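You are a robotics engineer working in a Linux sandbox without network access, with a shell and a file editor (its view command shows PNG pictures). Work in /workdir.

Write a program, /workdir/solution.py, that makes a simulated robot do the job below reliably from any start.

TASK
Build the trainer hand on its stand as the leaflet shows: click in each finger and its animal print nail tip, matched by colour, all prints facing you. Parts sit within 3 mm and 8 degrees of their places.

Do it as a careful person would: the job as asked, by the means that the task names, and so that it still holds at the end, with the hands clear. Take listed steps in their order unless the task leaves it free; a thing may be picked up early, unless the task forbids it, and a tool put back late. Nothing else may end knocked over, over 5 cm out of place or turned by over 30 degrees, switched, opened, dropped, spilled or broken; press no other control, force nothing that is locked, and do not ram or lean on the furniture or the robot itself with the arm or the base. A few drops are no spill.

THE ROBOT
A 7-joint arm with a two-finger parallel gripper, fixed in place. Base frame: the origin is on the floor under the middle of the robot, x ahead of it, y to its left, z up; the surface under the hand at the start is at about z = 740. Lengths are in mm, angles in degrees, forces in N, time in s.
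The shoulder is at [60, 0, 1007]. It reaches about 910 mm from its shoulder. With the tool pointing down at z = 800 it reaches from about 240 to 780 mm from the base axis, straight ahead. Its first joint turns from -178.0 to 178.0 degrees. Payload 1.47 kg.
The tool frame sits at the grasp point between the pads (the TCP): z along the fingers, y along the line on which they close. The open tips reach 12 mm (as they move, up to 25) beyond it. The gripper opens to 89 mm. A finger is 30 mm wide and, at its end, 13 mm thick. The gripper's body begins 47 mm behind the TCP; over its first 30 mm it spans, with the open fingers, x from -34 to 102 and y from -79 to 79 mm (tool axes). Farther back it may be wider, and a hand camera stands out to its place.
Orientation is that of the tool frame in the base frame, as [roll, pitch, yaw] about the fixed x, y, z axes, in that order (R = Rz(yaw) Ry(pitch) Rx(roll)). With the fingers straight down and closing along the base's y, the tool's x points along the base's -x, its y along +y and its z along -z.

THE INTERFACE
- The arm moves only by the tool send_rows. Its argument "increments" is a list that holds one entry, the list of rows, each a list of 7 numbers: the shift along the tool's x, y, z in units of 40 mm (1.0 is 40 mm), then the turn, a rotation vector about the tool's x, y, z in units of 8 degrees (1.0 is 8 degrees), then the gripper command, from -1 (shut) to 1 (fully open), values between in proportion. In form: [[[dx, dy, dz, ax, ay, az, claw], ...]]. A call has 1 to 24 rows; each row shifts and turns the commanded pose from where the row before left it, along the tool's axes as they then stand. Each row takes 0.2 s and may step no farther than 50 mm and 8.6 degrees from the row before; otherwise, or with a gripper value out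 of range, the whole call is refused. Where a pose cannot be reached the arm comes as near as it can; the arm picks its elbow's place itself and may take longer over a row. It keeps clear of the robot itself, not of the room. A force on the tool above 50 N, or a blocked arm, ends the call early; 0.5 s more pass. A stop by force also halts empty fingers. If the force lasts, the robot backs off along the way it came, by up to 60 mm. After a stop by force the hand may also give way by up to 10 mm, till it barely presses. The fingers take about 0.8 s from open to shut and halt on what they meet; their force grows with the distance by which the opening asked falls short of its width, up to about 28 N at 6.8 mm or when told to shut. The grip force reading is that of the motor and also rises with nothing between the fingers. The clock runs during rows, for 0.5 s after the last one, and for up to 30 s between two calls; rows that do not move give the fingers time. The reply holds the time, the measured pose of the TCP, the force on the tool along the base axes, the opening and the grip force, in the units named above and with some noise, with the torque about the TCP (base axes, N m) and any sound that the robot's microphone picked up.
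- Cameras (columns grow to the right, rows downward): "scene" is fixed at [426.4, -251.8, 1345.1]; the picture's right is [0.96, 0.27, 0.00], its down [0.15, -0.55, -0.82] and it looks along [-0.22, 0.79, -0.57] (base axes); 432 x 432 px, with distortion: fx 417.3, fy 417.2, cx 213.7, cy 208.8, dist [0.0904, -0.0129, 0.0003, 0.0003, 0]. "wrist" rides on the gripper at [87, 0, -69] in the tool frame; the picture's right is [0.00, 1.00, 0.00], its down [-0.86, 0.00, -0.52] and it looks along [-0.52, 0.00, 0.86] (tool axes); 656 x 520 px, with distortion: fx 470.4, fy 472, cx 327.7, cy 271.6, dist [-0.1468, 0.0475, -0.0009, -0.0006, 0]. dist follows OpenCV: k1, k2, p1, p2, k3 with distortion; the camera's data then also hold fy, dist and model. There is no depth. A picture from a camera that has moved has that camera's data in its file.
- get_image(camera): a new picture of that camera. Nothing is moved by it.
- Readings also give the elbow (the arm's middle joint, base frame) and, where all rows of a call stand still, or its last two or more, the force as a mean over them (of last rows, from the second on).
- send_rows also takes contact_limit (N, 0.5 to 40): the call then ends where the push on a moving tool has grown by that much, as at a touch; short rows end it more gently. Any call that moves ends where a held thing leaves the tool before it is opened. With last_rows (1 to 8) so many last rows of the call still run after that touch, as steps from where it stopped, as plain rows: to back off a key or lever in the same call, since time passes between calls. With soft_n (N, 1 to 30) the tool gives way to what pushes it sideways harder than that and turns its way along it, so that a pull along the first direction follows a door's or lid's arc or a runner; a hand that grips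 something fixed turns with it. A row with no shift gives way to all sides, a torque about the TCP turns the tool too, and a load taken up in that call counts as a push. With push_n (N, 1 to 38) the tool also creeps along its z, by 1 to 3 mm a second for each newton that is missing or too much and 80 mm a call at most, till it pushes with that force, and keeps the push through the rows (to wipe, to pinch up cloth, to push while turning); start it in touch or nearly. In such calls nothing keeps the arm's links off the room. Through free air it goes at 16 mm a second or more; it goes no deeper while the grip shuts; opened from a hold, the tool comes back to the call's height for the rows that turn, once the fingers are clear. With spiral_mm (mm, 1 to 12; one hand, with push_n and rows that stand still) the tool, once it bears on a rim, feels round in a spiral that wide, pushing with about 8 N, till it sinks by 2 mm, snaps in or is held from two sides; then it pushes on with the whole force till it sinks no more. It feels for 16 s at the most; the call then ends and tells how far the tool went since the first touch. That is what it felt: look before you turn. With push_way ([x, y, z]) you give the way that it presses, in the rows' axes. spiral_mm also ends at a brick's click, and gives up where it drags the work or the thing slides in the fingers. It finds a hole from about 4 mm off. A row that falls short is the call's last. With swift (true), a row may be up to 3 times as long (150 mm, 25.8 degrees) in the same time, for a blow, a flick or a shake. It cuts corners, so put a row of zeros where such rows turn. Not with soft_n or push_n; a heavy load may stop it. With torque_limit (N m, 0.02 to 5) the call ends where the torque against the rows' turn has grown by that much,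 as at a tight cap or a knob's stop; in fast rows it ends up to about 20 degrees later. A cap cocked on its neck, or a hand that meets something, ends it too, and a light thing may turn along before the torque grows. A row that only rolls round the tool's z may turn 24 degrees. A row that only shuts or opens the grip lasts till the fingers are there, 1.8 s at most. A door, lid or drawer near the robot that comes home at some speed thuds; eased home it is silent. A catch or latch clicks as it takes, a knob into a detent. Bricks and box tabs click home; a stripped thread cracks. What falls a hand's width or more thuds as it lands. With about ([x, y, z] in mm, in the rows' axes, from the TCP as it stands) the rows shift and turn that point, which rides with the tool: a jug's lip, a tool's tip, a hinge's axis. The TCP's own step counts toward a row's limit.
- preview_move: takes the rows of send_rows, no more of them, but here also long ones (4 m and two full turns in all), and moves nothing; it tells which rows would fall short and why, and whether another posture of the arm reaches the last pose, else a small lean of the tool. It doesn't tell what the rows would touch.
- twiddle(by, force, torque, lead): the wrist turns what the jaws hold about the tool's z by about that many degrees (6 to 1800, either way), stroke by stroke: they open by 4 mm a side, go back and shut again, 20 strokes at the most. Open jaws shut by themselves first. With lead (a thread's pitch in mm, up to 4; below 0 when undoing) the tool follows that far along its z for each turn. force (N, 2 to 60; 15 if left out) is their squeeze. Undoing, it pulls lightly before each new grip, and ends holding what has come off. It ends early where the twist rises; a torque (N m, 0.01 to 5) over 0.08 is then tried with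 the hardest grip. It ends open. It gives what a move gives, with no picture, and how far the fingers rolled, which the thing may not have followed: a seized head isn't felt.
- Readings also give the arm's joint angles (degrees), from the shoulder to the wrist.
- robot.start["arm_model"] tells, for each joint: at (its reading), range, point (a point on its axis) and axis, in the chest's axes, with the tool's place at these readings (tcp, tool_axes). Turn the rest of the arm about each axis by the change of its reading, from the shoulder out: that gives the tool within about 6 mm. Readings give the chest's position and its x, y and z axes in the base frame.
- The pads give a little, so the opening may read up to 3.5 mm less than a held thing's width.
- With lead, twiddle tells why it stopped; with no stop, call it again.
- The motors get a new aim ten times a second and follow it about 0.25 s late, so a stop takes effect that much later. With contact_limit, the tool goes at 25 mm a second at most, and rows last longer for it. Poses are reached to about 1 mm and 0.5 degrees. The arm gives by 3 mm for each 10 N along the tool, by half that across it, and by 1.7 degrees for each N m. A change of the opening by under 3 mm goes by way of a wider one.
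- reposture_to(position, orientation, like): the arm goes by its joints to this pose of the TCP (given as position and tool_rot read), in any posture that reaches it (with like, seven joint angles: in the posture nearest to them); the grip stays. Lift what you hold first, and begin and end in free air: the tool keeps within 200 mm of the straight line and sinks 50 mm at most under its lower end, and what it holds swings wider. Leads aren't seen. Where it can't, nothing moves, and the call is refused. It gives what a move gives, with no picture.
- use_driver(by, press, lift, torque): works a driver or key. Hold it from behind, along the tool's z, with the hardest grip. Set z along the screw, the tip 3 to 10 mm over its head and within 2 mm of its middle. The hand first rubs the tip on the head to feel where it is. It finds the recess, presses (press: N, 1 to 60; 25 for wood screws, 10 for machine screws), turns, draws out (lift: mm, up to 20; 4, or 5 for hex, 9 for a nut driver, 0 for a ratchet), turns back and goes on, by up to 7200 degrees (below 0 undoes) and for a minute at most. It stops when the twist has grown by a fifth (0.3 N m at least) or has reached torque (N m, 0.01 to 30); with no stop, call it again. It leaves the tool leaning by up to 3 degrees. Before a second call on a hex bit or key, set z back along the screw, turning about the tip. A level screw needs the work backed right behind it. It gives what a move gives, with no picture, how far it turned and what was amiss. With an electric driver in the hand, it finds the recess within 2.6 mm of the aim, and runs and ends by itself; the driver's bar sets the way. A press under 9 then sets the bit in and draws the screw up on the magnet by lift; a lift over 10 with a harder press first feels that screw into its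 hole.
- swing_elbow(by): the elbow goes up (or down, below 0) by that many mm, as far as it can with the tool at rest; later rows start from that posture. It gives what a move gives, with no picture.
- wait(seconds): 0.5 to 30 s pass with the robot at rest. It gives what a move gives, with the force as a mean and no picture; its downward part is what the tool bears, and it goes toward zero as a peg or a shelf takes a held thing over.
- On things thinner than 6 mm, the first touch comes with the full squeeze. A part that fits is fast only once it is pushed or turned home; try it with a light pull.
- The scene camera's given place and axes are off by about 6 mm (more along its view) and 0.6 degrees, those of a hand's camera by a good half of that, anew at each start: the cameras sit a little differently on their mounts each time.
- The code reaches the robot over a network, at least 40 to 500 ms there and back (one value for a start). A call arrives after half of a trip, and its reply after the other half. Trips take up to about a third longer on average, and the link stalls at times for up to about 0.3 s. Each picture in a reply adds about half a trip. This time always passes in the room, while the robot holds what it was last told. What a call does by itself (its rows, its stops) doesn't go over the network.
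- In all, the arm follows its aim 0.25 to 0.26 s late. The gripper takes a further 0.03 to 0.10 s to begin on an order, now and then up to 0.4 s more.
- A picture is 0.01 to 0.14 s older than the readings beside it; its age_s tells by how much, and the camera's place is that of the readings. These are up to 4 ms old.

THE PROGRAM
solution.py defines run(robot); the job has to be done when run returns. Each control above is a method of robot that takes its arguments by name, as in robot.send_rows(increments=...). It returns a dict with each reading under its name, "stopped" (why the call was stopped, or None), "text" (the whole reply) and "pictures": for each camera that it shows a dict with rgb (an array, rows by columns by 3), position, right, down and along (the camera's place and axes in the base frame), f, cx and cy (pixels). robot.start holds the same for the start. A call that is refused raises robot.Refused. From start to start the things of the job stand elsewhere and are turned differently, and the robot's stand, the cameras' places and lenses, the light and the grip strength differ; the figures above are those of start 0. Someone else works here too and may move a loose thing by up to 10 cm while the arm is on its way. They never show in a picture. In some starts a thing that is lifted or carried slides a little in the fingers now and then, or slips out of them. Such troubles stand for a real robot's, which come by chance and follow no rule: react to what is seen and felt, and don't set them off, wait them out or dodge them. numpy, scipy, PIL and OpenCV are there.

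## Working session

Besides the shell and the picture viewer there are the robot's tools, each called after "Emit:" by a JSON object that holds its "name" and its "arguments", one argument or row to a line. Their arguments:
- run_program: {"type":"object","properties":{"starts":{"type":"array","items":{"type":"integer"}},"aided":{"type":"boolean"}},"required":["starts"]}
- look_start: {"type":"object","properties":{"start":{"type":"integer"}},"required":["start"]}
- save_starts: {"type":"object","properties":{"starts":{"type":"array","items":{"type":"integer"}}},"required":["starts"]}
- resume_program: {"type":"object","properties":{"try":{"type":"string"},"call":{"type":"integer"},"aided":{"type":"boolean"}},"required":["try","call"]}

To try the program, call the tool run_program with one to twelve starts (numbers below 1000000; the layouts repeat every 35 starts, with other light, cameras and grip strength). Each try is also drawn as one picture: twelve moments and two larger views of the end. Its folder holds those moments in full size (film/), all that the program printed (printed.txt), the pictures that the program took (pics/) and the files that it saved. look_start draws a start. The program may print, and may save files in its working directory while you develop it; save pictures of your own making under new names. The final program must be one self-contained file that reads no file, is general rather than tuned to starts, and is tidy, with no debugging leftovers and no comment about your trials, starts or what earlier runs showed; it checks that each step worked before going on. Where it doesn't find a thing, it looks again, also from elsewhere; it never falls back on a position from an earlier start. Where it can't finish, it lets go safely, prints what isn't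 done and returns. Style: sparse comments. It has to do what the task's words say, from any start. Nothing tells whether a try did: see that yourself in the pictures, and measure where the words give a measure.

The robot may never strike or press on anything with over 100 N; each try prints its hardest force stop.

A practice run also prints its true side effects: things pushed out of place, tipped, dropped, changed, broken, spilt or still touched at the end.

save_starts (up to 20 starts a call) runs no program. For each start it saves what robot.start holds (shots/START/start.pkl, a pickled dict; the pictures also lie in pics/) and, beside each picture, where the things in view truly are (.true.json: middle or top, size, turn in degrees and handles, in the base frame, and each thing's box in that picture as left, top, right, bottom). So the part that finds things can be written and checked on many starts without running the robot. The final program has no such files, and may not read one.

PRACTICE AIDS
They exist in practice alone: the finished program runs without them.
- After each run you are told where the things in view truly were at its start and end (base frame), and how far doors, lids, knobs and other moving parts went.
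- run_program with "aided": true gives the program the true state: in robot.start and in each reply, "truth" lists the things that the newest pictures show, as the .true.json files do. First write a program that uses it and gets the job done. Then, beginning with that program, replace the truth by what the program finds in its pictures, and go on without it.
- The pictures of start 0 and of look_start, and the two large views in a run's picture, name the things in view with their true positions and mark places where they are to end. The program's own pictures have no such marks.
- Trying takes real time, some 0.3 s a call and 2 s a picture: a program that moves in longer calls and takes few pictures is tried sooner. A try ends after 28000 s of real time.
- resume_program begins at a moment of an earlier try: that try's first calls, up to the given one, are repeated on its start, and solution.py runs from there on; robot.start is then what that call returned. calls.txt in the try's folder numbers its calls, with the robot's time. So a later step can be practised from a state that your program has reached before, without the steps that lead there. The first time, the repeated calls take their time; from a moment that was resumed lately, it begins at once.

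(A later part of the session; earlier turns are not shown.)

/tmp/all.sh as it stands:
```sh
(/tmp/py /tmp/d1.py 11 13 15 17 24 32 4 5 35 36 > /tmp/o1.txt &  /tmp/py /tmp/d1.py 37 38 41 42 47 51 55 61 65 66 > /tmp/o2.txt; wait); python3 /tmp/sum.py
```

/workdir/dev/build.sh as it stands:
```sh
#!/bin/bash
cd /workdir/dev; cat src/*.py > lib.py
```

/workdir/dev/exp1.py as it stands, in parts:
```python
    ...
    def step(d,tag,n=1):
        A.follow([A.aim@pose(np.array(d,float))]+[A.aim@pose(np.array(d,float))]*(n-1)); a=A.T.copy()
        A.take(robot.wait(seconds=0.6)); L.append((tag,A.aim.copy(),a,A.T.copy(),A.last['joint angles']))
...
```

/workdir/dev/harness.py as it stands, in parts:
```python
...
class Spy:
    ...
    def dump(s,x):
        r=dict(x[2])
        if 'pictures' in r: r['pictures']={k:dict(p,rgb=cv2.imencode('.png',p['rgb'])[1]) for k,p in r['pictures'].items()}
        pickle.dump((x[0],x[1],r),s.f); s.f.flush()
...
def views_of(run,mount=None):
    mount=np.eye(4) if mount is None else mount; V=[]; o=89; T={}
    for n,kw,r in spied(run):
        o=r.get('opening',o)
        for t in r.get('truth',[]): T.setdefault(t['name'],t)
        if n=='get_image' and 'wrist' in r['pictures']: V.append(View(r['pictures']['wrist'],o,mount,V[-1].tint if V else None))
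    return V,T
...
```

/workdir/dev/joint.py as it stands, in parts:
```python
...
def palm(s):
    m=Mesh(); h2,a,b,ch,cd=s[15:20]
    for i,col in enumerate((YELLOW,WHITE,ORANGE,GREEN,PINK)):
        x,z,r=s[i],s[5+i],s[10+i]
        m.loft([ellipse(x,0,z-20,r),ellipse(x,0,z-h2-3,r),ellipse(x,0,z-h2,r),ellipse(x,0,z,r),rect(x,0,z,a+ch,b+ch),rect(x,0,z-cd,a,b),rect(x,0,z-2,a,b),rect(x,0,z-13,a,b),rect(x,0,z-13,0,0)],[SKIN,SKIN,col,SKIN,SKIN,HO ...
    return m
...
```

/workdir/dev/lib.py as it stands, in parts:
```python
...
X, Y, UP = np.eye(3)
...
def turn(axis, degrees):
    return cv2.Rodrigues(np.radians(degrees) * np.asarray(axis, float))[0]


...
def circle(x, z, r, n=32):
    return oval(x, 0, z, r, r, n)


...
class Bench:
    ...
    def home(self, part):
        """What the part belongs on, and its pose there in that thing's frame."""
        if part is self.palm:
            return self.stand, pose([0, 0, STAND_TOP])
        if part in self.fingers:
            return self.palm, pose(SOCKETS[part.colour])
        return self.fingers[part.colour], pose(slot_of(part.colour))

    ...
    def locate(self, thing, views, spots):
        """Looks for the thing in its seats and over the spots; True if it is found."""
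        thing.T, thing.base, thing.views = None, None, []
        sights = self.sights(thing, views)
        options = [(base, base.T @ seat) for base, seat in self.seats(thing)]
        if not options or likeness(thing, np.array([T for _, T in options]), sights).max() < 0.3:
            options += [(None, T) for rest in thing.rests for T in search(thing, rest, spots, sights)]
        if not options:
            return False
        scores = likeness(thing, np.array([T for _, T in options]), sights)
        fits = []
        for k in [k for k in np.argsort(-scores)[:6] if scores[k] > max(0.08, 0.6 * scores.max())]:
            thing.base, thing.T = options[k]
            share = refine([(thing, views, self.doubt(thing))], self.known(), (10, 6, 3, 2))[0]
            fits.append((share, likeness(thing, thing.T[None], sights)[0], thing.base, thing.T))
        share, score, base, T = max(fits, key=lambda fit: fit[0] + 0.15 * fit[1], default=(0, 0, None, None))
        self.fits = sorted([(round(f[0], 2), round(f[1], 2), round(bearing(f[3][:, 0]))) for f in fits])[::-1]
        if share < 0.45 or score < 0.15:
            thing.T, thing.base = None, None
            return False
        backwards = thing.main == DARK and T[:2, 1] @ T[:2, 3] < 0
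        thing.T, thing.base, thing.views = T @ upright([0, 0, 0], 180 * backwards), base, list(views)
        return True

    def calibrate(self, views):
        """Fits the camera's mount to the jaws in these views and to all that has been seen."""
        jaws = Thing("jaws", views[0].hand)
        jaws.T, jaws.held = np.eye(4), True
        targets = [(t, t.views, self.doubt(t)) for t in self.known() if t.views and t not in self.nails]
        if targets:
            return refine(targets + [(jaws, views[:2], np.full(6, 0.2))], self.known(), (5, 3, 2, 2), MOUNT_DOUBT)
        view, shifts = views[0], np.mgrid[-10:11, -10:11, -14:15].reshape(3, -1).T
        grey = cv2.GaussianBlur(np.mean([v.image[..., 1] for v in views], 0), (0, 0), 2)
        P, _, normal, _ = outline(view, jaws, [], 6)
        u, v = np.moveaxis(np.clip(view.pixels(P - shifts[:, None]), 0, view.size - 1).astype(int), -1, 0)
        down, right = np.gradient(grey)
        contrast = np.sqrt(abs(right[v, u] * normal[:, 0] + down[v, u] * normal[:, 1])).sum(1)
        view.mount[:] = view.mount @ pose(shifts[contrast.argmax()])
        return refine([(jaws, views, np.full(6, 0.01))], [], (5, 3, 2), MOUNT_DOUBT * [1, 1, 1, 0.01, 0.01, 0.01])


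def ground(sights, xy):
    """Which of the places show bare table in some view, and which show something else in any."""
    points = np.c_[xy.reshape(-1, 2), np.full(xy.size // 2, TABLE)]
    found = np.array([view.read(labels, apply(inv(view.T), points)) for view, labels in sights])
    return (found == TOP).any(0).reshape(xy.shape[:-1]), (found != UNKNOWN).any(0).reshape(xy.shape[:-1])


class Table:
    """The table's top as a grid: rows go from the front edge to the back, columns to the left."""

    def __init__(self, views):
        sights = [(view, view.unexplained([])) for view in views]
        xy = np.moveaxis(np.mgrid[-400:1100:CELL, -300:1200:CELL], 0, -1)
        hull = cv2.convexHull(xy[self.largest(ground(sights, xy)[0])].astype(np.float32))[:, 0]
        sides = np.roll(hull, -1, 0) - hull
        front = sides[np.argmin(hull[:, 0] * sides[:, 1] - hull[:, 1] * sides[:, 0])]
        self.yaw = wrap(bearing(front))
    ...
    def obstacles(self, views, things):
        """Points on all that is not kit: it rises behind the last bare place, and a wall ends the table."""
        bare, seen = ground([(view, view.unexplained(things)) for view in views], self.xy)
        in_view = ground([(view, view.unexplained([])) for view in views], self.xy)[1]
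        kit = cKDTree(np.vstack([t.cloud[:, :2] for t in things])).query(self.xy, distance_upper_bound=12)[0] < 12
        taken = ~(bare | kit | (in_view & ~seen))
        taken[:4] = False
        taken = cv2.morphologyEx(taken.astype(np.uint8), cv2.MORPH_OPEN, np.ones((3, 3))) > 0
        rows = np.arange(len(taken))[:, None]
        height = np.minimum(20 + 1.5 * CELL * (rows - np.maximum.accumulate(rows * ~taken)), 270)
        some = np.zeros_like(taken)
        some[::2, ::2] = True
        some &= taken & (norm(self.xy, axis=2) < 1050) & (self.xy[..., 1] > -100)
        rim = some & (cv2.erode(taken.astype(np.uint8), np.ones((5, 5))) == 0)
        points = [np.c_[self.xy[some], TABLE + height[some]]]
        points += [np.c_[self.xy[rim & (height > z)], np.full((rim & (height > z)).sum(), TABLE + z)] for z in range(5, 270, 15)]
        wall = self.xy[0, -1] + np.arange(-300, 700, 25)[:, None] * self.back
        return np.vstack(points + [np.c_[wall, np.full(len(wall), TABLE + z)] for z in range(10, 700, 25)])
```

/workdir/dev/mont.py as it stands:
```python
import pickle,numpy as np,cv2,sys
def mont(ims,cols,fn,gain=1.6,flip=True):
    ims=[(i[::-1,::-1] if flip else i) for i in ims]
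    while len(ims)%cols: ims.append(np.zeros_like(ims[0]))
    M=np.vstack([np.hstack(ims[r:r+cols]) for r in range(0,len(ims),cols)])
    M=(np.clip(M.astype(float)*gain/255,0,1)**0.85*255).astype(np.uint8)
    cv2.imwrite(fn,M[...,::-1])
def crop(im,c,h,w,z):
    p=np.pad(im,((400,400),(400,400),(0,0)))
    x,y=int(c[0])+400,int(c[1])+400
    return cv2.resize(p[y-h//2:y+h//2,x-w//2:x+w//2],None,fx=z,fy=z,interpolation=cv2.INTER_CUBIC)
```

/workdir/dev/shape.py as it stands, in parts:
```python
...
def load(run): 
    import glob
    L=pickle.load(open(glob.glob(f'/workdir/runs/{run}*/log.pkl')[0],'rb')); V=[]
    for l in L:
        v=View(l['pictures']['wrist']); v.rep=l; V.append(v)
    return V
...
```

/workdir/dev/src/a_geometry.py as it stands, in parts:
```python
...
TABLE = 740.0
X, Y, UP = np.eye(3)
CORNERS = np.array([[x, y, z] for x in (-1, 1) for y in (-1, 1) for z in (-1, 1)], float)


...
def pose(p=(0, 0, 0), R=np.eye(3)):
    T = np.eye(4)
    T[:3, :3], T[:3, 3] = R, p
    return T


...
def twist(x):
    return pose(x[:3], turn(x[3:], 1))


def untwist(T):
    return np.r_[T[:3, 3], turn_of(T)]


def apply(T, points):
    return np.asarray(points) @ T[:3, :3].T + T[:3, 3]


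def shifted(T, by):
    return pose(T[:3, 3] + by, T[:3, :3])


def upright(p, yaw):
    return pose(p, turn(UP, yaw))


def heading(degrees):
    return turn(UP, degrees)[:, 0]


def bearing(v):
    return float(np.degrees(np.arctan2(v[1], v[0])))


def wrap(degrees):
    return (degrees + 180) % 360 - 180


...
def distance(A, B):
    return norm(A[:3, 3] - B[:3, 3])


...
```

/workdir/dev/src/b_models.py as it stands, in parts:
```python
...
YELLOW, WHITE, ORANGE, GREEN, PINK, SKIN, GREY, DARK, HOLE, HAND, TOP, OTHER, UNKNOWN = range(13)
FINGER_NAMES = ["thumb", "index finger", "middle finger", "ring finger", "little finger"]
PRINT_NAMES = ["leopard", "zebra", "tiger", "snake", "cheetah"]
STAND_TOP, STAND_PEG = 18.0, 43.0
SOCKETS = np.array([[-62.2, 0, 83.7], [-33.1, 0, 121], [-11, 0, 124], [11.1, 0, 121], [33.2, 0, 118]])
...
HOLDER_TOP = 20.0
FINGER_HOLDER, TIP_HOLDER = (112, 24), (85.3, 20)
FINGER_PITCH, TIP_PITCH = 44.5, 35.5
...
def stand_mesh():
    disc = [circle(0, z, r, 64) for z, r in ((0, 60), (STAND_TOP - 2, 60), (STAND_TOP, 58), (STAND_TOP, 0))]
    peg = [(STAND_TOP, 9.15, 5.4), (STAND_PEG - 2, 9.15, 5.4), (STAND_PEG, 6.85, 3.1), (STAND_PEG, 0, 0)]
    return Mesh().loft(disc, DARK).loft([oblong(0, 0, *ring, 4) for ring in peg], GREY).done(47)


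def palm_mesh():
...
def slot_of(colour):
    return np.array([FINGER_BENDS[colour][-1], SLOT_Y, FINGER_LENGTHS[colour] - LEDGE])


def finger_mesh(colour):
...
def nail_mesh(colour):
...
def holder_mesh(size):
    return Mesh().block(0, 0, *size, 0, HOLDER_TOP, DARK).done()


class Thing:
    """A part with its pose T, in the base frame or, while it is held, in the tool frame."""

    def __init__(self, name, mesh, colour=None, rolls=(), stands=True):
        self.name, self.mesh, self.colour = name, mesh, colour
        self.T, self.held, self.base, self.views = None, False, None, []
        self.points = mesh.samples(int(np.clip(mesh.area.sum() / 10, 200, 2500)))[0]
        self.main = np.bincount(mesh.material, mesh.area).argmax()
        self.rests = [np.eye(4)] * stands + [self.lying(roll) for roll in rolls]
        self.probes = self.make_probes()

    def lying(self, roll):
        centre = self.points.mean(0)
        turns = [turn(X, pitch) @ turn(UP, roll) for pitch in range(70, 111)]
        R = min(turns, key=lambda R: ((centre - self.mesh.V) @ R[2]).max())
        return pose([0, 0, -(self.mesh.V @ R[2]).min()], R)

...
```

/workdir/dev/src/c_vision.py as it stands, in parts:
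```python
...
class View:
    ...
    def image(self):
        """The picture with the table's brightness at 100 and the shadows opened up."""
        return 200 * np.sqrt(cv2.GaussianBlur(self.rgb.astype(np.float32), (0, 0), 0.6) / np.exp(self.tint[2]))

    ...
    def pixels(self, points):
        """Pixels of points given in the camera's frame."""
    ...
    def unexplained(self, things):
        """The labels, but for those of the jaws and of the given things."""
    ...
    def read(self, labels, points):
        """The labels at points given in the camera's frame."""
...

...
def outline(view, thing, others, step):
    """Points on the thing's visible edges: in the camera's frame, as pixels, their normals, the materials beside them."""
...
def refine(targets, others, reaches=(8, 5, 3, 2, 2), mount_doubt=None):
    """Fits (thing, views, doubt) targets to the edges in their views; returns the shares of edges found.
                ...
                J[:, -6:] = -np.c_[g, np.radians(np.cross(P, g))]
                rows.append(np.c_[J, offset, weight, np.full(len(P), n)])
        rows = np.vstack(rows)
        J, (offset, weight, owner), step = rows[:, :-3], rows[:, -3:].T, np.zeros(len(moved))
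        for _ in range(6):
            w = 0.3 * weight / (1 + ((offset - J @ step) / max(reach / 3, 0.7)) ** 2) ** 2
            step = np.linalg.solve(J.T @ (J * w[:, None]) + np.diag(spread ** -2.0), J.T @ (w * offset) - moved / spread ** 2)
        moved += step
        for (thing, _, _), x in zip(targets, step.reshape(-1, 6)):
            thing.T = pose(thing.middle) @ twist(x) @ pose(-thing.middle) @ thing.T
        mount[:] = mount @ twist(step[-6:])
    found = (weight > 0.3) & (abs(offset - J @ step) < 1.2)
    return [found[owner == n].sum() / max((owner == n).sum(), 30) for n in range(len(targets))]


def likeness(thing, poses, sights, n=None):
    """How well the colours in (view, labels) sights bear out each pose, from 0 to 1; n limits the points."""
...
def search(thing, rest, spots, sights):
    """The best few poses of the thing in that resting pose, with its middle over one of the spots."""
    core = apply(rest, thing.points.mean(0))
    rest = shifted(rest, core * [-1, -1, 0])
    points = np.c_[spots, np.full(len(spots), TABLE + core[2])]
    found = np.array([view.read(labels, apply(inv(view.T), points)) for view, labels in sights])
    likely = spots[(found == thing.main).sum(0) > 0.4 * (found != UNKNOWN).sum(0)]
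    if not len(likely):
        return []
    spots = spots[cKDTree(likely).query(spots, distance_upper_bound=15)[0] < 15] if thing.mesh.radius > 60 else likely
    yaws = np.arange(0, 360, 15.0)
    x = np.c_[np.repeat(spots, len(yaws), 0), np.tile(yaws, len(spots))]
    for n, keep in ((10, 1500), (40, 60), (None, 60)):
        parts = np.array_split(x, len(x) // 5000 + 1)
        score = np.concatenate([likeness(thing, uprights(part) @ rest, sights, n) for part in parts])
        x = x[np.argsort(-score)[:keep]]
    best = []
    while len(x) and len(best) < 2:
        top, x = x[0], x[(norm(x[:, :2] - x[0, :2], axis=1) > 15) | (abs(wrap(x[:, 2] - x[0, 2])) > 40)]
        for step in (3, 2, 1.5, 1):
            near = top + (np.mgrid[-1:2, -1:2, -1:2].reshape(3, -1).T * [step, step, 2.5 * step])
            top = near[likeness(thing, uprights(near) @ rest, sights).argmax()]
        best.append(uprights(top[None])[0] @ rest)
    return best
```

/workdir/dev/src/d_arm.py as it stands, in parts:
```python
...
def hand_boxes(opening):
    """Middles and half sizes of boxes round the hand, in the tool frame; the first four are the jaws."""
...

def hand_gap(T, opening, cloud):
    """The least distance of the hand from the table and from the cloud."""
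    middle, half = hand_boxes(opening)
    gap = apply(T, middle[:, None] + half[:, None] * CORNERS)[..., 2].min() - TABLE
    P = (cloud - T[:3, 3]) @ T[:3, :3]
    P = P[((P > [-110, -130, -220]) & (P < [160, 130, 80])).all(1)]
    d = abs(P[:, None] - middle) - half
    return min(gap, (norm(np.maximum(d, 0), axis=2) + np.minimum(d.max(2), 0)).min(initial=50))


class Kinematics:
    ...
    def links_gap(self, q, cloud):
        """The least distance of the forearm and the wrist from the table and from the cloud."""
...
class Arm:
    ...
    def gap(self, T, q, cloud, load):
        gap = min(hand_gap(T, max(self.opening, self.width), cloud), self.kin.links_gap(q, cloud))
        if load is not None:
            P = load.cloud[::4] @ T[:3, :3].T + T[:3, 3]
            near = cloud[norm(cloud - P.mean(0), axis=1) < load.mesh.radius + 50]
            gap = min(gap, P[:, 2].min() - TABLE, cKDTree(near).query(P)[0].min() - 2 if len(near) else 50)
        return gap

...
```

View /tmp/m.png

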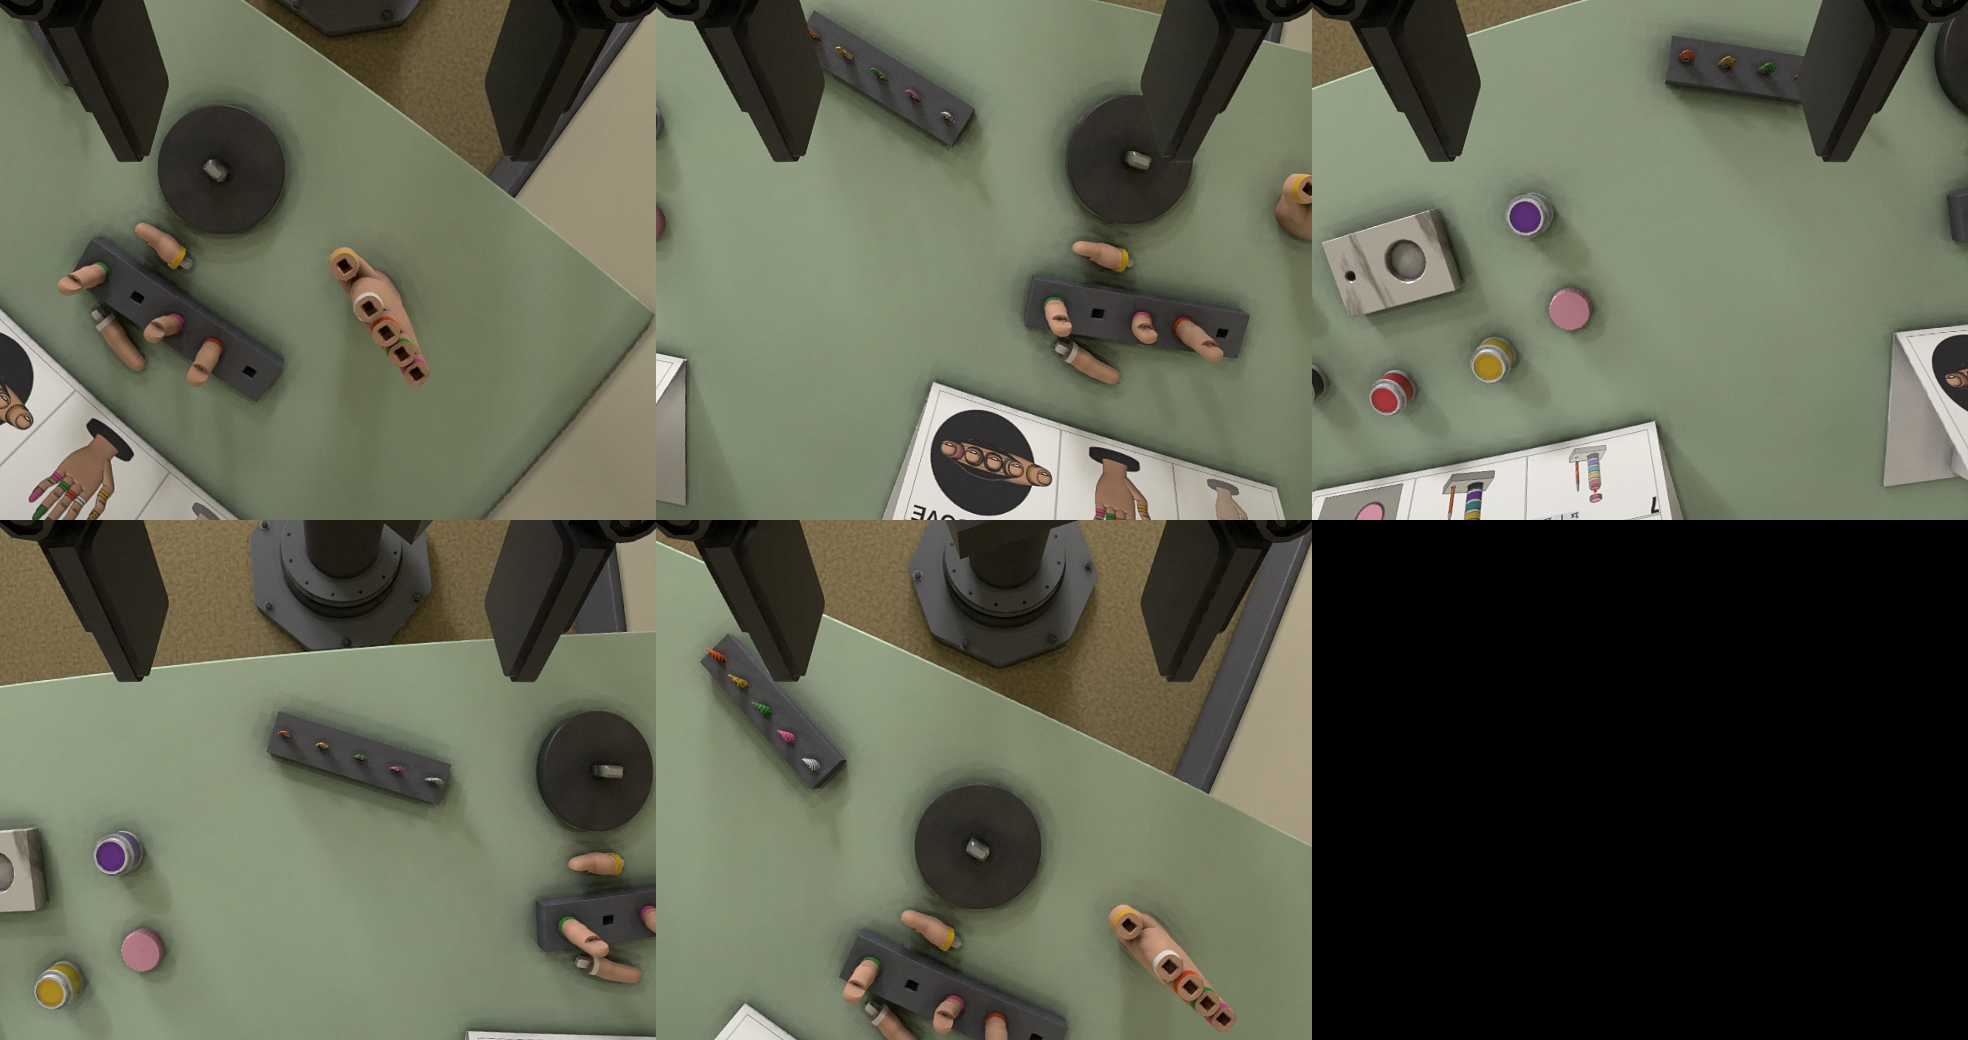

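```bash
cd /workdir; python3 - <<'E'
import json
d=json.load(open('shots/1/pics/000_scene.true.json'))
print({k:(v if k!='things' else len(v)) for k,v in d.items()})
for t in d['things']: print(t)
E
cat runs/012_start1/printed.txt | tail -30; tail -5 runs/012_start1/calls.txt
```

```text
{'time_s': 0.0, 'things': 14}
{'name': 'hand stand', 'centre': [246.0, 430.0, 761.0], 'size': [120.0, 120.0, 43.0], 'yaw': -45.0, 'tilt': 0, 'foot_top_z': [740.0, 783.0], 'box': [190, 205, 252, 259]}
{'name': 'trainer palm', 'centre': [105.0, 552.0, 802.0], 'size': [118.0, 40.0, 124.0], 'yaw': -65.0, 'tilt': 0, 'foot_top_z': [740.0, 864.0], 'box': [166, 122, 186, 189]}
{'name': 'trainer thumb', 'centre': [138.0, 389.0, 750.0], 'size': [30.0, 22.0, 63.0], 'yaw': 142.0, 'tilt': 95, 'foot_top_z': [734.0, 766.0], 'box': [145, 226, 178, 241]}
{'name': 'leopard nail tip', 'centre': [425.0, 227.0, 771.0], 'size': [14.0, 4.0, 36.0], 'yaw': -85.0, 'tilt': 0, 'foot_top_z': [753.0, 789.0], 'box': [289, 344, 293, 356]}
{'name': 'trainer index finger', 'centre': [337.0, 477.0, 750.0], 'size': [24.0, 20.0, 77.0], 'yaw': -53.0, 'tilt': 92, 'foot_top_z': [736.0, 763.0], 'box': [253, 215, 292, 231]}
{'name': 'zebra nail tip', 'centre': [416.0, 332.0, 771.0], 'size': [14.0, 4.0, 36.0], 'yaw': -85.0, 'tilt': 0, 'foot_top_z': [753.0, 789.0], 'box': [296, 286, 300, 299]}
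{'name': 'trainer middle finger', 'centre': [299.0, 643.0, 789.0], 'size': [20.0, 20.0, 85.0], 'yaw': -45.0, 'tilt': 0, 'foot_top_z': [747.0, 832.0], 'box': [269, 131, 280, 161]}
{'name': 'tiger nail tip', 'centre': [428.0, 192.0, 771.0], 'size': [14.0, 4.0, 36.0], 'yaw': -85.0, 'tilt': 0, 'foot_top_z': [753.0, 789.0], 'box': [286, 365, 290, 378]}
{'name': 'trainer ring finger', 'centre': [393.0, 549.0, 786.0], 'size': [20.0, 19.0, 79.0], 'yaw': -45.0, 'tilt': 0, 'foot_top_z': [747.0, 826.0], 'box': [303, 177, 318, 204]}
{'name': 'snake nail tip', 'centre': [422.0, 262.0, 771.0], 'size': [14.0, 4.0, 36.0], 'yaw': -85.0, 'tilt': 0, 'foot_top_z': [753.0, 789.0], 'box': [291, 323, 296, 336]}
{'name': 'trainer little finger', 'centre': [294.0, 509.0, 749.0], 'size': [26.0, 18.0, 63.0], 'yaw': 48.0, 'tilt': 95, 'foot_top_z': [734.0, 763.0], 'box': [244, 195, 268, 219]}
{'name': 'cheetah nail tip', 'centre': [419.0, 297.0, 771.0], 'size': [14.0, 4.0, 36.0], 'yaw': -85.0, 'tilt': 0, 'foot_top_z': [753.0, 789.0], 'box': [294, 304, 298, 317]}
{'name': 'finger holder', 'centre': [330.0, 612.0, 750.0], 'size': [224.0, 48.0, 20.0], 'yaw': -45.0, 'tilt': 0, 'foot_top_z': [740.0, 760.0], 'box': [249, 135, 326, 219]}
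{'name': 'trainer hand leaflet', 'centre': [434.0, 711.0, 873.0], 'size': [420.0, 193.0, 265.0], 'yaw': -46.0, 'tilt': 0, 'foot_top_z': [740.0, 1005.0], 'box': [255, -15, 442, 243]}
108 169.8 s send_rows
109 171.2 s send_rows
110 173.0 s send_rows
111 174.7 s send_rows
112 175.0 s get_image
```

```bash
cd /workdir; python3 - <<'E'
import cv2
im=cv2.imread('shots/9/pics/000_scene.png')
im2=cv2.imread('shots/1/pics/000_scene.png')
import numpy as np
cv2.imwrite('/tmp/m.png',np.hstack([cv2.resize(np.clip(i*1.5,0,255).astype('uint8'),None,fx=2.2,fy=2.2,interpolation=cv2.INTER_CUBIC) for i in(im,im2)]))
E
```

```text
(no output)
```

View /tmp/m.png

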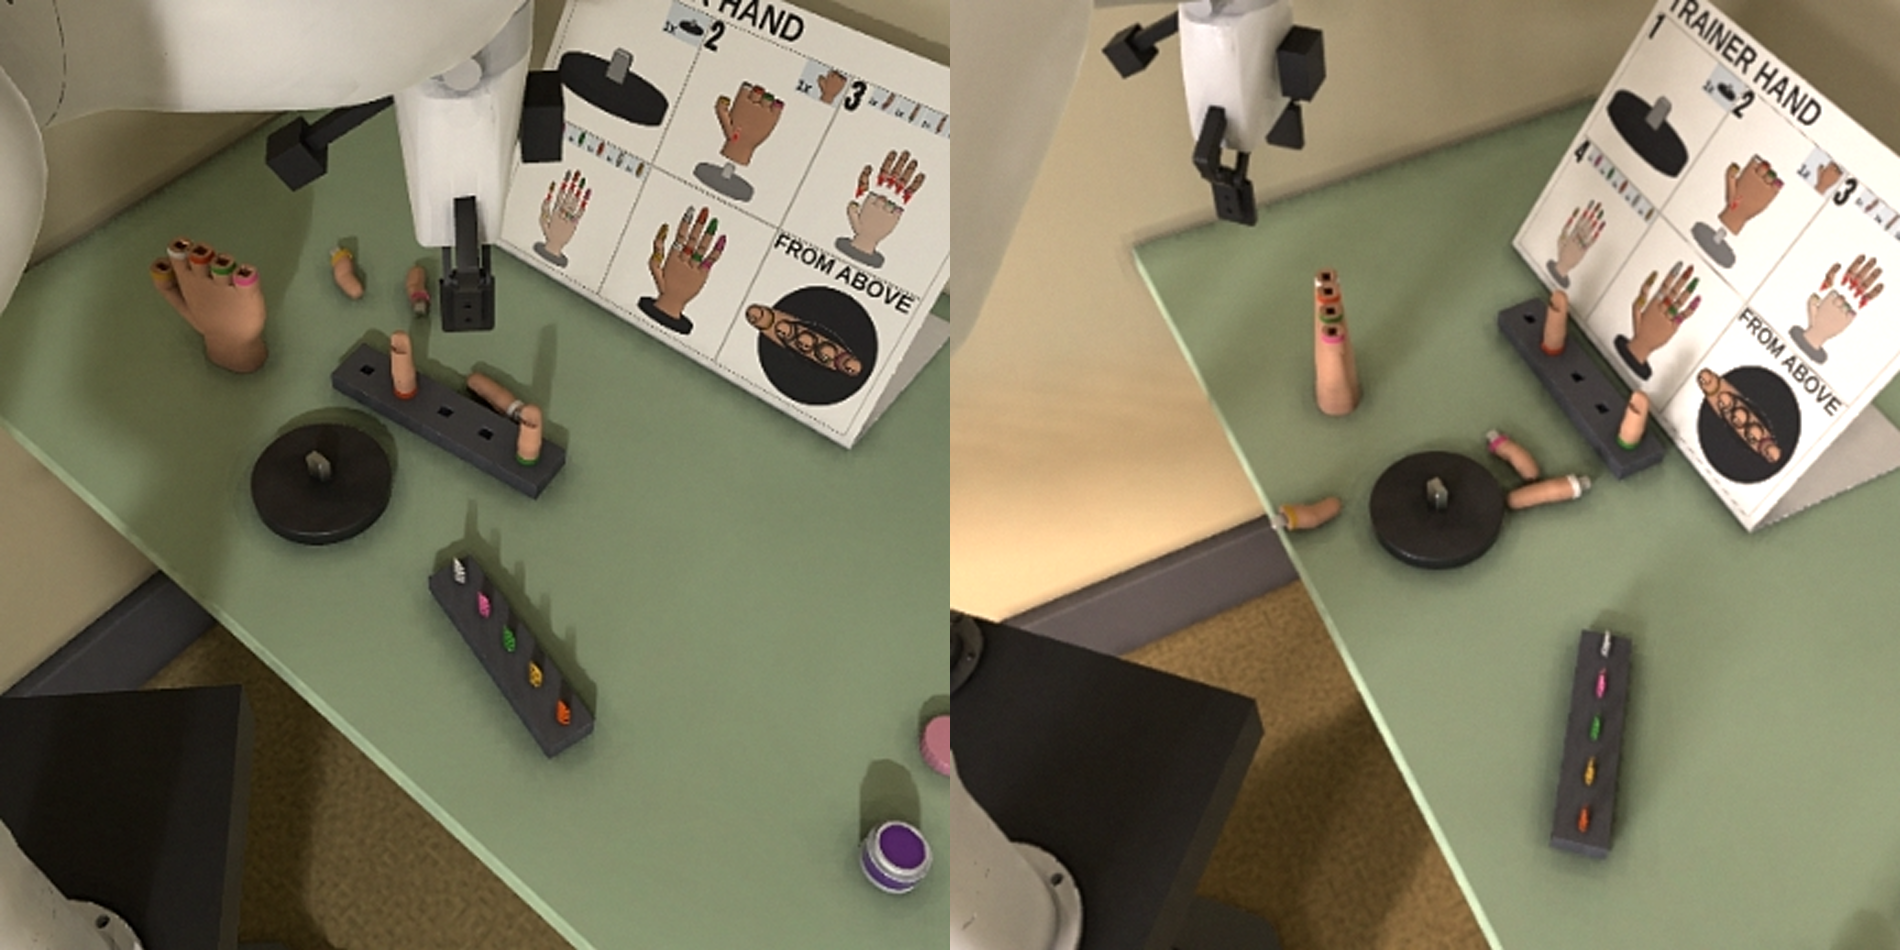

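```bash
cd /workdir/dev; python3 - <<'E'
import re
def sub(fn,a,b,cnt=1):
    s=open(fn).read(); assert s.count(a)>=1,(fn,a); open(fn,'w').write(s.replace(a,b) if cnt==0 else s.replace(a,b,cnt))
f='src/b_models.py'
sub(f,'''    """A part with its pose T, in the base frame or, while it is held, in the tool frame."""''',
'''    """A part with its pose T, in the base frame or, while it is held, in the tool frame; it rides on its base."""''')
sub(f,'''        self.T, self.held, self.base, self.views = None, False, None, []
''','''        self.put(None)
''')
sub(f,'''    def lying(self, roll):''','''    def put(self, T, base=None, held=False):
        self.base, self.held, self.fast, self.views = base, held, False, []
        self.T = T

    @property
    def T(self):
        frame = self.base.T if self.base else np.eye(4)
        return None if frame is None or self.local is None else frame @ self.local

    @T.setter
    def T(self, T):
        self.local = inv(self.base.T) @ T if self.base else T

    def lying(self, roll):''')
f='src/c_vision.py'
sub(f,'''        for (thing, _, _), x in zip(targets, step.reshape(-1, 6)):
            thing.T = pose(thing.middle) @ twist(x) @ pose(-thing.middle) @ thing.T
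''','''        poses = [pose(t.middle) @ twist(x) @ pose(-t.middle) @ t.T for (t, _, _), x in zip(targets, step.reshape(-1, 6))]
        for (thing, _, _), T in zip(targets, poses):
            thing.T = T
''')
sub(f,'''    yaws = np.arange(0, 360, 15.0)
''','''    yaws = np.arange(0, 360, 7.5 if thing.mesh.radius > 60 else 15.0)
''')
f='src/d_arm.py'
sub(f,'''def hand_gap(T, opening, cloud):
    """The least distance of the hand from the table and from the cloud."""
    middle, half = hand_boxes(opening)
    gap = apply(T, middle[:, None] + half[:, None] * CORNERS)[..., 2].min() - TABLE
    P = (cloud - T[:3, 3]) @ T[:3, :3]
    P = P[((P > [-110, -130, -220]) & (P < [160, 130, 80])).all(1)]
    d = abs(P[:, None] - middle) - half
    return min(gap, (norm(np.maximum(d, 0), axis=2) + np.minimum(d.max(2), 0)).min(initial=50))
''','''def hand_heights(T, opening):
    """How far each of the hand's boxes is above the table."""
    middle, half = hand_boxes(opening)
    return middle @ T[2, :3] - half @ abs(T[2, :3]) + T[2, 3] - TABLE


def hand_gap(T, opening, cloud, most=40):
    """The least distance of the hand from the cloud."""
    middle, half = hand_boxes(opening)
    P = (cloud - T[:3, 3]) @ T[:3, :3]
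    P = P[(abs(P - [26, 0, -75]) < np.array([84, 80, 101]) + most).all(1)]
    for m, h in zip(middle, half):
        d = abs(P - m) - h
        most = norm(np.maximum(d[d.max(1) < most], 0), axis=1).min(initial=most)
    return most
''')
sub(f,'''        gap = min(hand_gap(T, max(self.opening, self.width), cloud), self.kin.links_gap(q, cloud))
''','''        opening = max(self.opening, self.width)
        gap = min(hand_gap(T, opening, cloud), hand_heights(T, opening).min(), self.kin.links_gap(q, cloud))
''')
sub('src/a_geometry.py','''CORNERS = np.array([[x, y, z] for x in (-1, 1) for y in (-1, 1) for z in (-1, 1)], float)
''','')
E
cat > src/e_bench.py <<'E'
# ---------------------------------------------------------------- what is on the table

ON_TABLE = np.array([3, 3, 0.4, 0.15, 0.15, 4])
IN_SEAT = np.array([1, 1, 0.5, 2, 2, 4])
LOOSE = np.array([3, 3, 1.5, 8, 8, 8])
IN_HAND = np.array([2, 0.5, 2, 1.5, 4, 1.5])
MOUNT_DOUBT = np.array([4, 4, 6, 0.5, 0.5, 0.5])
CELL = 5.0


def spun(T, yaw):
    return T @ upright([0, 0, 0], yaw)


class Bench:
    def __init__(self):
        self.stand = Thing("stand", stand_mesh())
        self.finger_holder = Thing("finger holder", holder_mesh(FINGER_HOLDER))
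        self.tip_holder = Thing("tip holder", holder_mesh(TIP_HOLDER))
        self.palm = Thing("palm", palm_mesh(), rolls=(0, 180, 90, 270))
        self.fingers = [Thing(name, finger_mesh(c), c, (0, 180, 60, 300, 120, 240), False)
                        for c, name in enumerate(FINGER_NAMES)]
        self.nails = [Thing(name + " nail tip", nail_mesh(c), c, (0, 180), False) for c, name in enumerate(PRINT_NAMES)]
        white_last = [YELLOW, ORANGE, GREEN, PINK, WHITE]
        self.things = [self.stand, self.finger_holder, self.tip_holder, self.palm]
        self.things += [self.fingers[c] for c in white_last] + [self.nails[c] for c in white_last]
        self.room = np.zeros((0, 3))

    def known(self, *but):
        return [t for t in self.things if t.T is not None and t not in but]

    def cloud(self, *but):
        return np.vstack([self.room] + [t.cloud for t in self.known(*but) if not t.held])

    def home(self, part):
        """What the part belongs on, and its pose there in that thing's frame."""
        if part is self.palm:
            return self.stand, pose([0, 0, STAND_TOP])
        if part in self.fingers:
            return self.palm, pose(SOCKETS[part.colour])
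        return self.fingers[part.colour], pose(slot_of(part.colour))

    def holes(self, part):
        """The free holes of the part's holder, as (holder, pose)."""
        holder, pitch = (self.finger_holder, FINGER_PITCH) if part in self.fingers else (self.tip_holder, TIP_PITCH)
        if part is self.palm or holder.T is None:
            return []
        holes = [holder.T @ pose([k * pitch, 0, HOLDER_TOP]) for k in range(-2, 3)]
        others = [t for t in self.known(part) if t.base is holder]
        return [(holder, T) for T in holes if all(distance(T, t.T) > 10 for t in others)]

    def seats(self, part):
        """The (base, pose) seats that the part may be found in."""
        if part.main == DARK:
            return []
        base, seat = self.home(part)
        yaws = [] if base.T is None or base.held else range(0, 360, 6) if part is self.palm else [0]
        return [(base, spun(base.T @ seat, yaw)) for yaw in yaws] + self.holes(part)

    @staticmethod
    def doubt(thing):
        return IN_HAND if thing.held else IN_SEAT if thing.base else ON_TABLE if thing.T[2, 2] > 0.999 else LOOSE

    def sights(self, thing, views):
        others = [t for t in self.known(thing) if t.main != DARK or thing.main == DARK]
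        sights = [(view, view.unexplained(others)) for view in views]
        if thing.main == DARK:
            for _, labels in sights:
                labels[(labels <= SKIN) & (labels != WHITE)] = UNKNOWN
        return sights

    def fit(self, thing, views, base, T):
        """Fits the thing from that pose on; gives the share of its edges that were found, and the pose."""
        thing.base, thing.T = base, T
        return refine([(thing, views, self.doubt(thing))], self.known(), (10, 6, 3, 2, 2))[0], thing.T

    def locate(self, thing, views, spots):
        """Looks for the thing in its seats and over the spots; True if it is found."""
        thing.put(None)
        sights, fits, top = self.sights(thing, views), [(0, 0, None, None)], 0.13
        for rest in [None] + thing.rests:
            options = self.seats(thing) if rest is None else [(None, T) for T in search(thing, rest, spots, sights)]
            scores = likeness(thing, np.array([T for _, T in options]), sights) if options else np.zeros(0)
            top = scores.max(initial=top)
            for k in [k for k in np.argsort(-scores)[:2] if scores[k] > 0.6 * top]:
                share, T = self.fit(thing, views, *options[k])
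                score = likeness(thing, T[None], sights)[0]
                fits += [(share + 0.15 * score, share, options[k][0], T)] * int(share > 0.45 and score > 0.15)
            if max(fit[1] for fit in fits) > 0.68:
                break
        _, share, base, T = max(fits, key=lambda fit: fit[0])
        backwards = share and thing.main == DARK and T[:2, 1] @ T[:2, 3] < 0
        thing.put(spun(T, 180) if backwards else T, base)
        thing.views = list(views)
        return T is not None

    def variants(self, thing):
        """Poses that look much like the thing's from afar."""
        T = thing.T
        if thing is self.stand and self.palm.base is None:
            return [spun(T, yaw) for yaw in range(30, 180, 30)]
        if thing.base in (self.finger_holder, self.tip_holder):
            return [spun(T, 180)]
        if thing in self.fingers and thing.base is None:
            core, rests = thing.points.mean(0), [thing.lying(roll) for roll in range(0, 360, 30)]
            rests = [spun(np.eye(4), bearing(T[:, 2]) - bearing(rest[:, 2])) @ rest for rest in rests]
            return [shifted(rest, apply(T, core) - apply(rest, core)) for rest in rests]
        return []

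    def inspect(self, thing, views, variants=False):
        """Refits the thing to close views; if they don't show it, it counts as lost."""
        options = [thing.T] + (self.variants(thing) if variants else [])
        fits = [self.fit(thing, views, thing.base, T) for T in options]
        merits = [share - 0.04 * (k > 0) for k, (share, _) in enumerate(fits)]
        share, thing.T = fits[int(np.argmax(merits))]
        return share

    def calibrate(self, views):
        """Fits the camera's mount to the jaws in these views and to all that has been seen."""
        jaws = Thing("jaws", views[0].hand)
        jaws.put(np.eye(4), held=True)
        targets = [(t, t.views, self.doubt(t)) for t in self.known() if t.views and t not in self.nails]
        if targets:
            return refine(targets + [(jaws, views[:2], np.full(6, 0.2))], self.known(), (5, 3, 2, 2), MOUNT_DOUBT)
        view, shifts = views[0], np.mgrid[-10:11, -10:11, -14:15].reshape(3, -1).T
        grey = cv2.GaussianBlur(np.mean([v.image[..., 1] for v in views], 0), (0, 0), 2)
        P, _, normal, _ = outline(view, jaws, [], 6)
        u, v = np.moveaxis(np.clip(view.pixels(P - shifts[:, None]), 0, view.size - 1).astype(int), -1, 0)
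        down, right = np.gradient(grey)
        contrast = np.sqrt(abs(right[v, u] * normal[:, 0] + down[v, u] * normal[:, 1])).sum(1)
        view.mount[:] = view.mount @ pose(shifts[contrast.argmax()])
        return refine([(jaws, views, np.full(6, 0.01))], [], (5, 3, 2), MOUNT_DOUBT * [1, 1, 1, 0.01, 0.01, 0.01])


def ground(sights, xy):
    """Which of the places show bare table in some view, and which show something else in any."""
    points = np.c_[xy.reshape(-1, 2), np.full(xy.size // 2, TABLE)]
    found = np.array([view.read(labels, apply(inv(view.T), points)) for view, labels in sights])
    return (found == TOP).any(0).reshape(xy.shape[:-1]), (found != UNKNOWN).any(0).reshape(xy.shape[:-1])


class Table:
    """The table's top as a grid: rows go from the front edge to the back, columns to the left."""

    def __init__(self, views):
        sights = [(view, view.unexplained([])) for view in views]
        xy = np.moveaxis(np.mgrid[-400:1100:CELL, -300:1200:CELL], 0, -1)
        hull = cv2.convexHull(xy[self.largest(ground(sights, xy)[0])].astype(np.float32))[:, 0]
        sides = np.roll(hull, -1, 0) - hull
        front = sides[np.argmin(hull[:, 0] * sides[:, 1] - hull[:, 1] * sides[:, 0])]
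        self.yaw = wrap(bearing(front))
        self.back, self.left = heading(self.yaw + 90)[:2], heading(self.yaw + 180)[:2]
        depth, side = np.mgrid[(hull @ self.back).min():1050:CELL, -700:(hull @ self.left).max():CELL]
        self.xy = depth[..., None] * self.back + side[..., None] * self.left
        self.bare = self.largest(ground(sights, self.xy)[0])
        self.spots = self.xy[cv2.distanceTransform((~self.bare).astype(np.uint8), cv2.DIST_L2, 5) * CELL < 70]

    @staticmethod
    def largest(mask):
        mask = cv2.morphologyEx(mask.astype(np.uint8), cv2.MORPH_OPEN, np.ones((3, 3)))
        _, labels, stats, _ = cv2.connectedComponentsWithStats(mask)
        return labels == 1 + stats[1:, cv2.CC_STAT_AREA].argmax() if len(stats) > 1 else labels < 0

    def obstacles(self, views, things):
        """Points on all that is not kit: it rises behind the last bare place, and a wall ends the table."""
        bare, seen = ground([(view, view.unexplained(things)) for view in views], self.xy)
        in_view = ground([(view, view.unexplained([])) for view in views], self.xy)[1]
        kit = cKDTree(np.vstack([t.cloud[:, :2] for t in things])).query(self.xy, distance_upper_bound=12)[0] < 12
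        taken = ~(bare | kit | (in_view & ~seen))
        taken[:4] = False
        taken = cv2.morphologyEx(taken.astype(np.uint8), cv2.MORPH_OPEN, np.ones((3, 3))) > 0
        rows = np.arange(len(taken))[:, None]
        height = np.minimum(20 + 1.5 * CELL * (rows - np.maximum.accumulate(rows * ~taken)), 270)
        some = np.zeros_like(taken)
        some[::2, ::2] = True
        some &= taken & (norm(self.xy, axis=2) < 1050) & (self.xy[..., 1] > -100)
        rim = some & (cv2.erode(taken.astype(np.uint8), np.ones((5, 5))) == 0)
        points = [np.c_[self.xy[some], TABLE + height[some]]]
        points += [np.c_[self.xy[rim & (height > z)], np.full((rim & (height > z)).sum(), TABLE + z)] for z in range(5, 270, 15)]
        wall = self.xy[0, -1] + np.arange(-300, 700, 25)[:, None] * self.back
        return np.vstack(points + [np.c_[wall, np.full(len(wall), TABLE + z)] for z in range(10, 700, 25)])


E
./build.sh
cat > /tmp/d1.py <<'E'
from harness import *
import glob,os
L=pickle.load(open('/workdir/dev/labels.pkl','rb'))
runs=[r for r in L if len(sys.argv)<2 or any(r.endswith('start'+a) for a in sys.argv[1:])]
for run in runs:
    t0=time.time(); V,T=views_of(run+'/../'+run); V=V[:5 if run[2]=='4' else 3]
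    B=Bench(); B.calibrate(V); tab=Table(V); print(run,'table',round(tab.yaw,1),len(tab.spots),'%.1fs'%(time.time()-t0))
    for t in B.things[:9]:
        t0=time.time(); ok=B.locate(t,V,tab.spots); t1=time.time()
        Tt=[v for k,v in L[run][1].items() if k.endswith(t.name)]
        e=untwist(inv(Tt[0])@t.T).round(0).astype(int).tolist() if ok and Tt else None
        print('  %-18s'%t.name,e,'%.1fs'%(t1-t0),[(round(float(B.inspect(t,V)),2),0)] if ok else [])
        if t in(B.finger_holder,B.fingers[1]): B.calibrate(V)
    room=tab.obstacles(V,B.known())
    pickle.dump(({t.name:(t.T,t.base and t.base.name) for t in B.things},tab,room),open('/tmp/bench_%s.pkl'%run,'wb'))
E
bash /tmp/all.sh
```

```text
start13   stand              None 2.5s []
start13   palm               None 10.7s []
start13   thumb              None 3.2s []
start15   palm               None 9.5s []
start17   tip holder         None 1.8s []
start5   thumb              None 2.5s []
start41   thumb              [12, 1, 8, -33, -47, 45] 2.4s [(0.93, 0)]
start65   index finger       [0, 1, 5, 3, 0, 3] 0.6s [(0.92, 0)]
stand 19 [0.59 0.   2.2 ] [0.76 0.   4.4 ]
finger holder 20 [0.51 0.   1.9 ] [0.695 0.    3.8  ]
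tip holder 19 [0.61 0.   1.4 ] [0.84 0.   2.6 ]
palm 18 [0.74 0.   2.1 ] [0.825 0.    3.2  ]
thumb 17 [0.82 0.   0.5 ] [0.85 0.   0.7 ]
middle finger 20 [0.78 0.   0.1 ] [0.89 0.   0.1 ]
ring finger 20 [0.75 0.   0.1 ] [0.87 0.   0.2 ]
little finger 20 [0.64 0.   0.2 ] [0.88 0.   0.65]
index finger 19 [0.79 0.   0.1 ] [0.92 0.   0.6 ]
```

```bash
cd /workdir/dev; cat > /tmp/d2.py <<'E'
from harness import *
from mont import *
L=pickle.load(open('/workdir/dev/labels.pkl','rb'))
run='013_start15'; V,T=views_of(run); B=Bench(); B.calibrate(V); tab=Table(V)
for t in B.things[:2]: B.locate(t,V,tab.spots)
B.calibrate(V); t=B.palm; s=B.sights(t,V)
Tt=[v for k,v in L[run][1].items() if k.endswith(t.name)][0]
print(likeness(t,Tt[None],s),[likeness(t,Tt[None],s,n) for n in(10,40)])
for T_ in search(t,t.rests[0],tab.spots,s): print(untwist(inv(Tt)@T_),likeness(t,T_[None],s),B.fit(t,V,None,T_)[0])
print(norm(tab.spots-apply(Tt,t.points.mean(0))[:2],axis=1).min())
ims=[]
import glob
for f in sorted(glob.glob('/tmp/bench_014*'))[:12]:
    P,tab,room=pickle.load(open(f,'rb'))
    im=np.zeros((440,480,3),np.uint8)
    def px(p): return np.c_[(p[:,0]+150)/2.5,(1050-p[:,1])/2.5].astype(int)
    def dot(p,c,r=1):
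        for q,cc in zip(px(p),np.broadcast_to(c,(len(p),3))): cv2.circle(im,tuple(int(x) for x in q),r,[int(x) for x in cc],-1)
    dot(tab.xy[tab.bare],(0,90,0))
    room=room[np.argsort(room[:,2])]; h=np.clip(room[:,2:]-740,0,255)
    dot(room,np.c_[255-h*0,h,h],2)
    for t in B.things:
        if P[t.name][0] is not None: dot(apply(P[t.name][0],t.points),(0,0,255) if t.main==DARK else (255,255,0),0)
    T=views_of(f[11:-4])[1]
    for n,t in T.items():
        if 'leaflet' in n:
            h=np.array(t['size'])/2; c=(np.array([[-1,-1,0],[1,-1,0],[1,1,0],[-1,1,0]])*h)@turn(UP,t['yaw']).T+t['centre']
            cv2.polylines(im,[px(c)],True,(0,255,255),1)
    cv2.putText(im,f[15:-4]+' %d'%len(room),(5,430),0,.6,(255,255,255)); ims.append(im)
mont(ims,4,'/tmp/m.png',1,False)
E
/tmp/py /tmp/d2.py
```

```text
[0.46] [array([0.]), array([0.42])]
[ 1.29 -6.4  -0.07  0.12 -0.05 33.36] [0.15] 0.2125748502994012
[-24.28  -7.25  -0.07   0.02  -0.17 155.86] [0.08] 0.13031161473087818
1.0386434924472219
```

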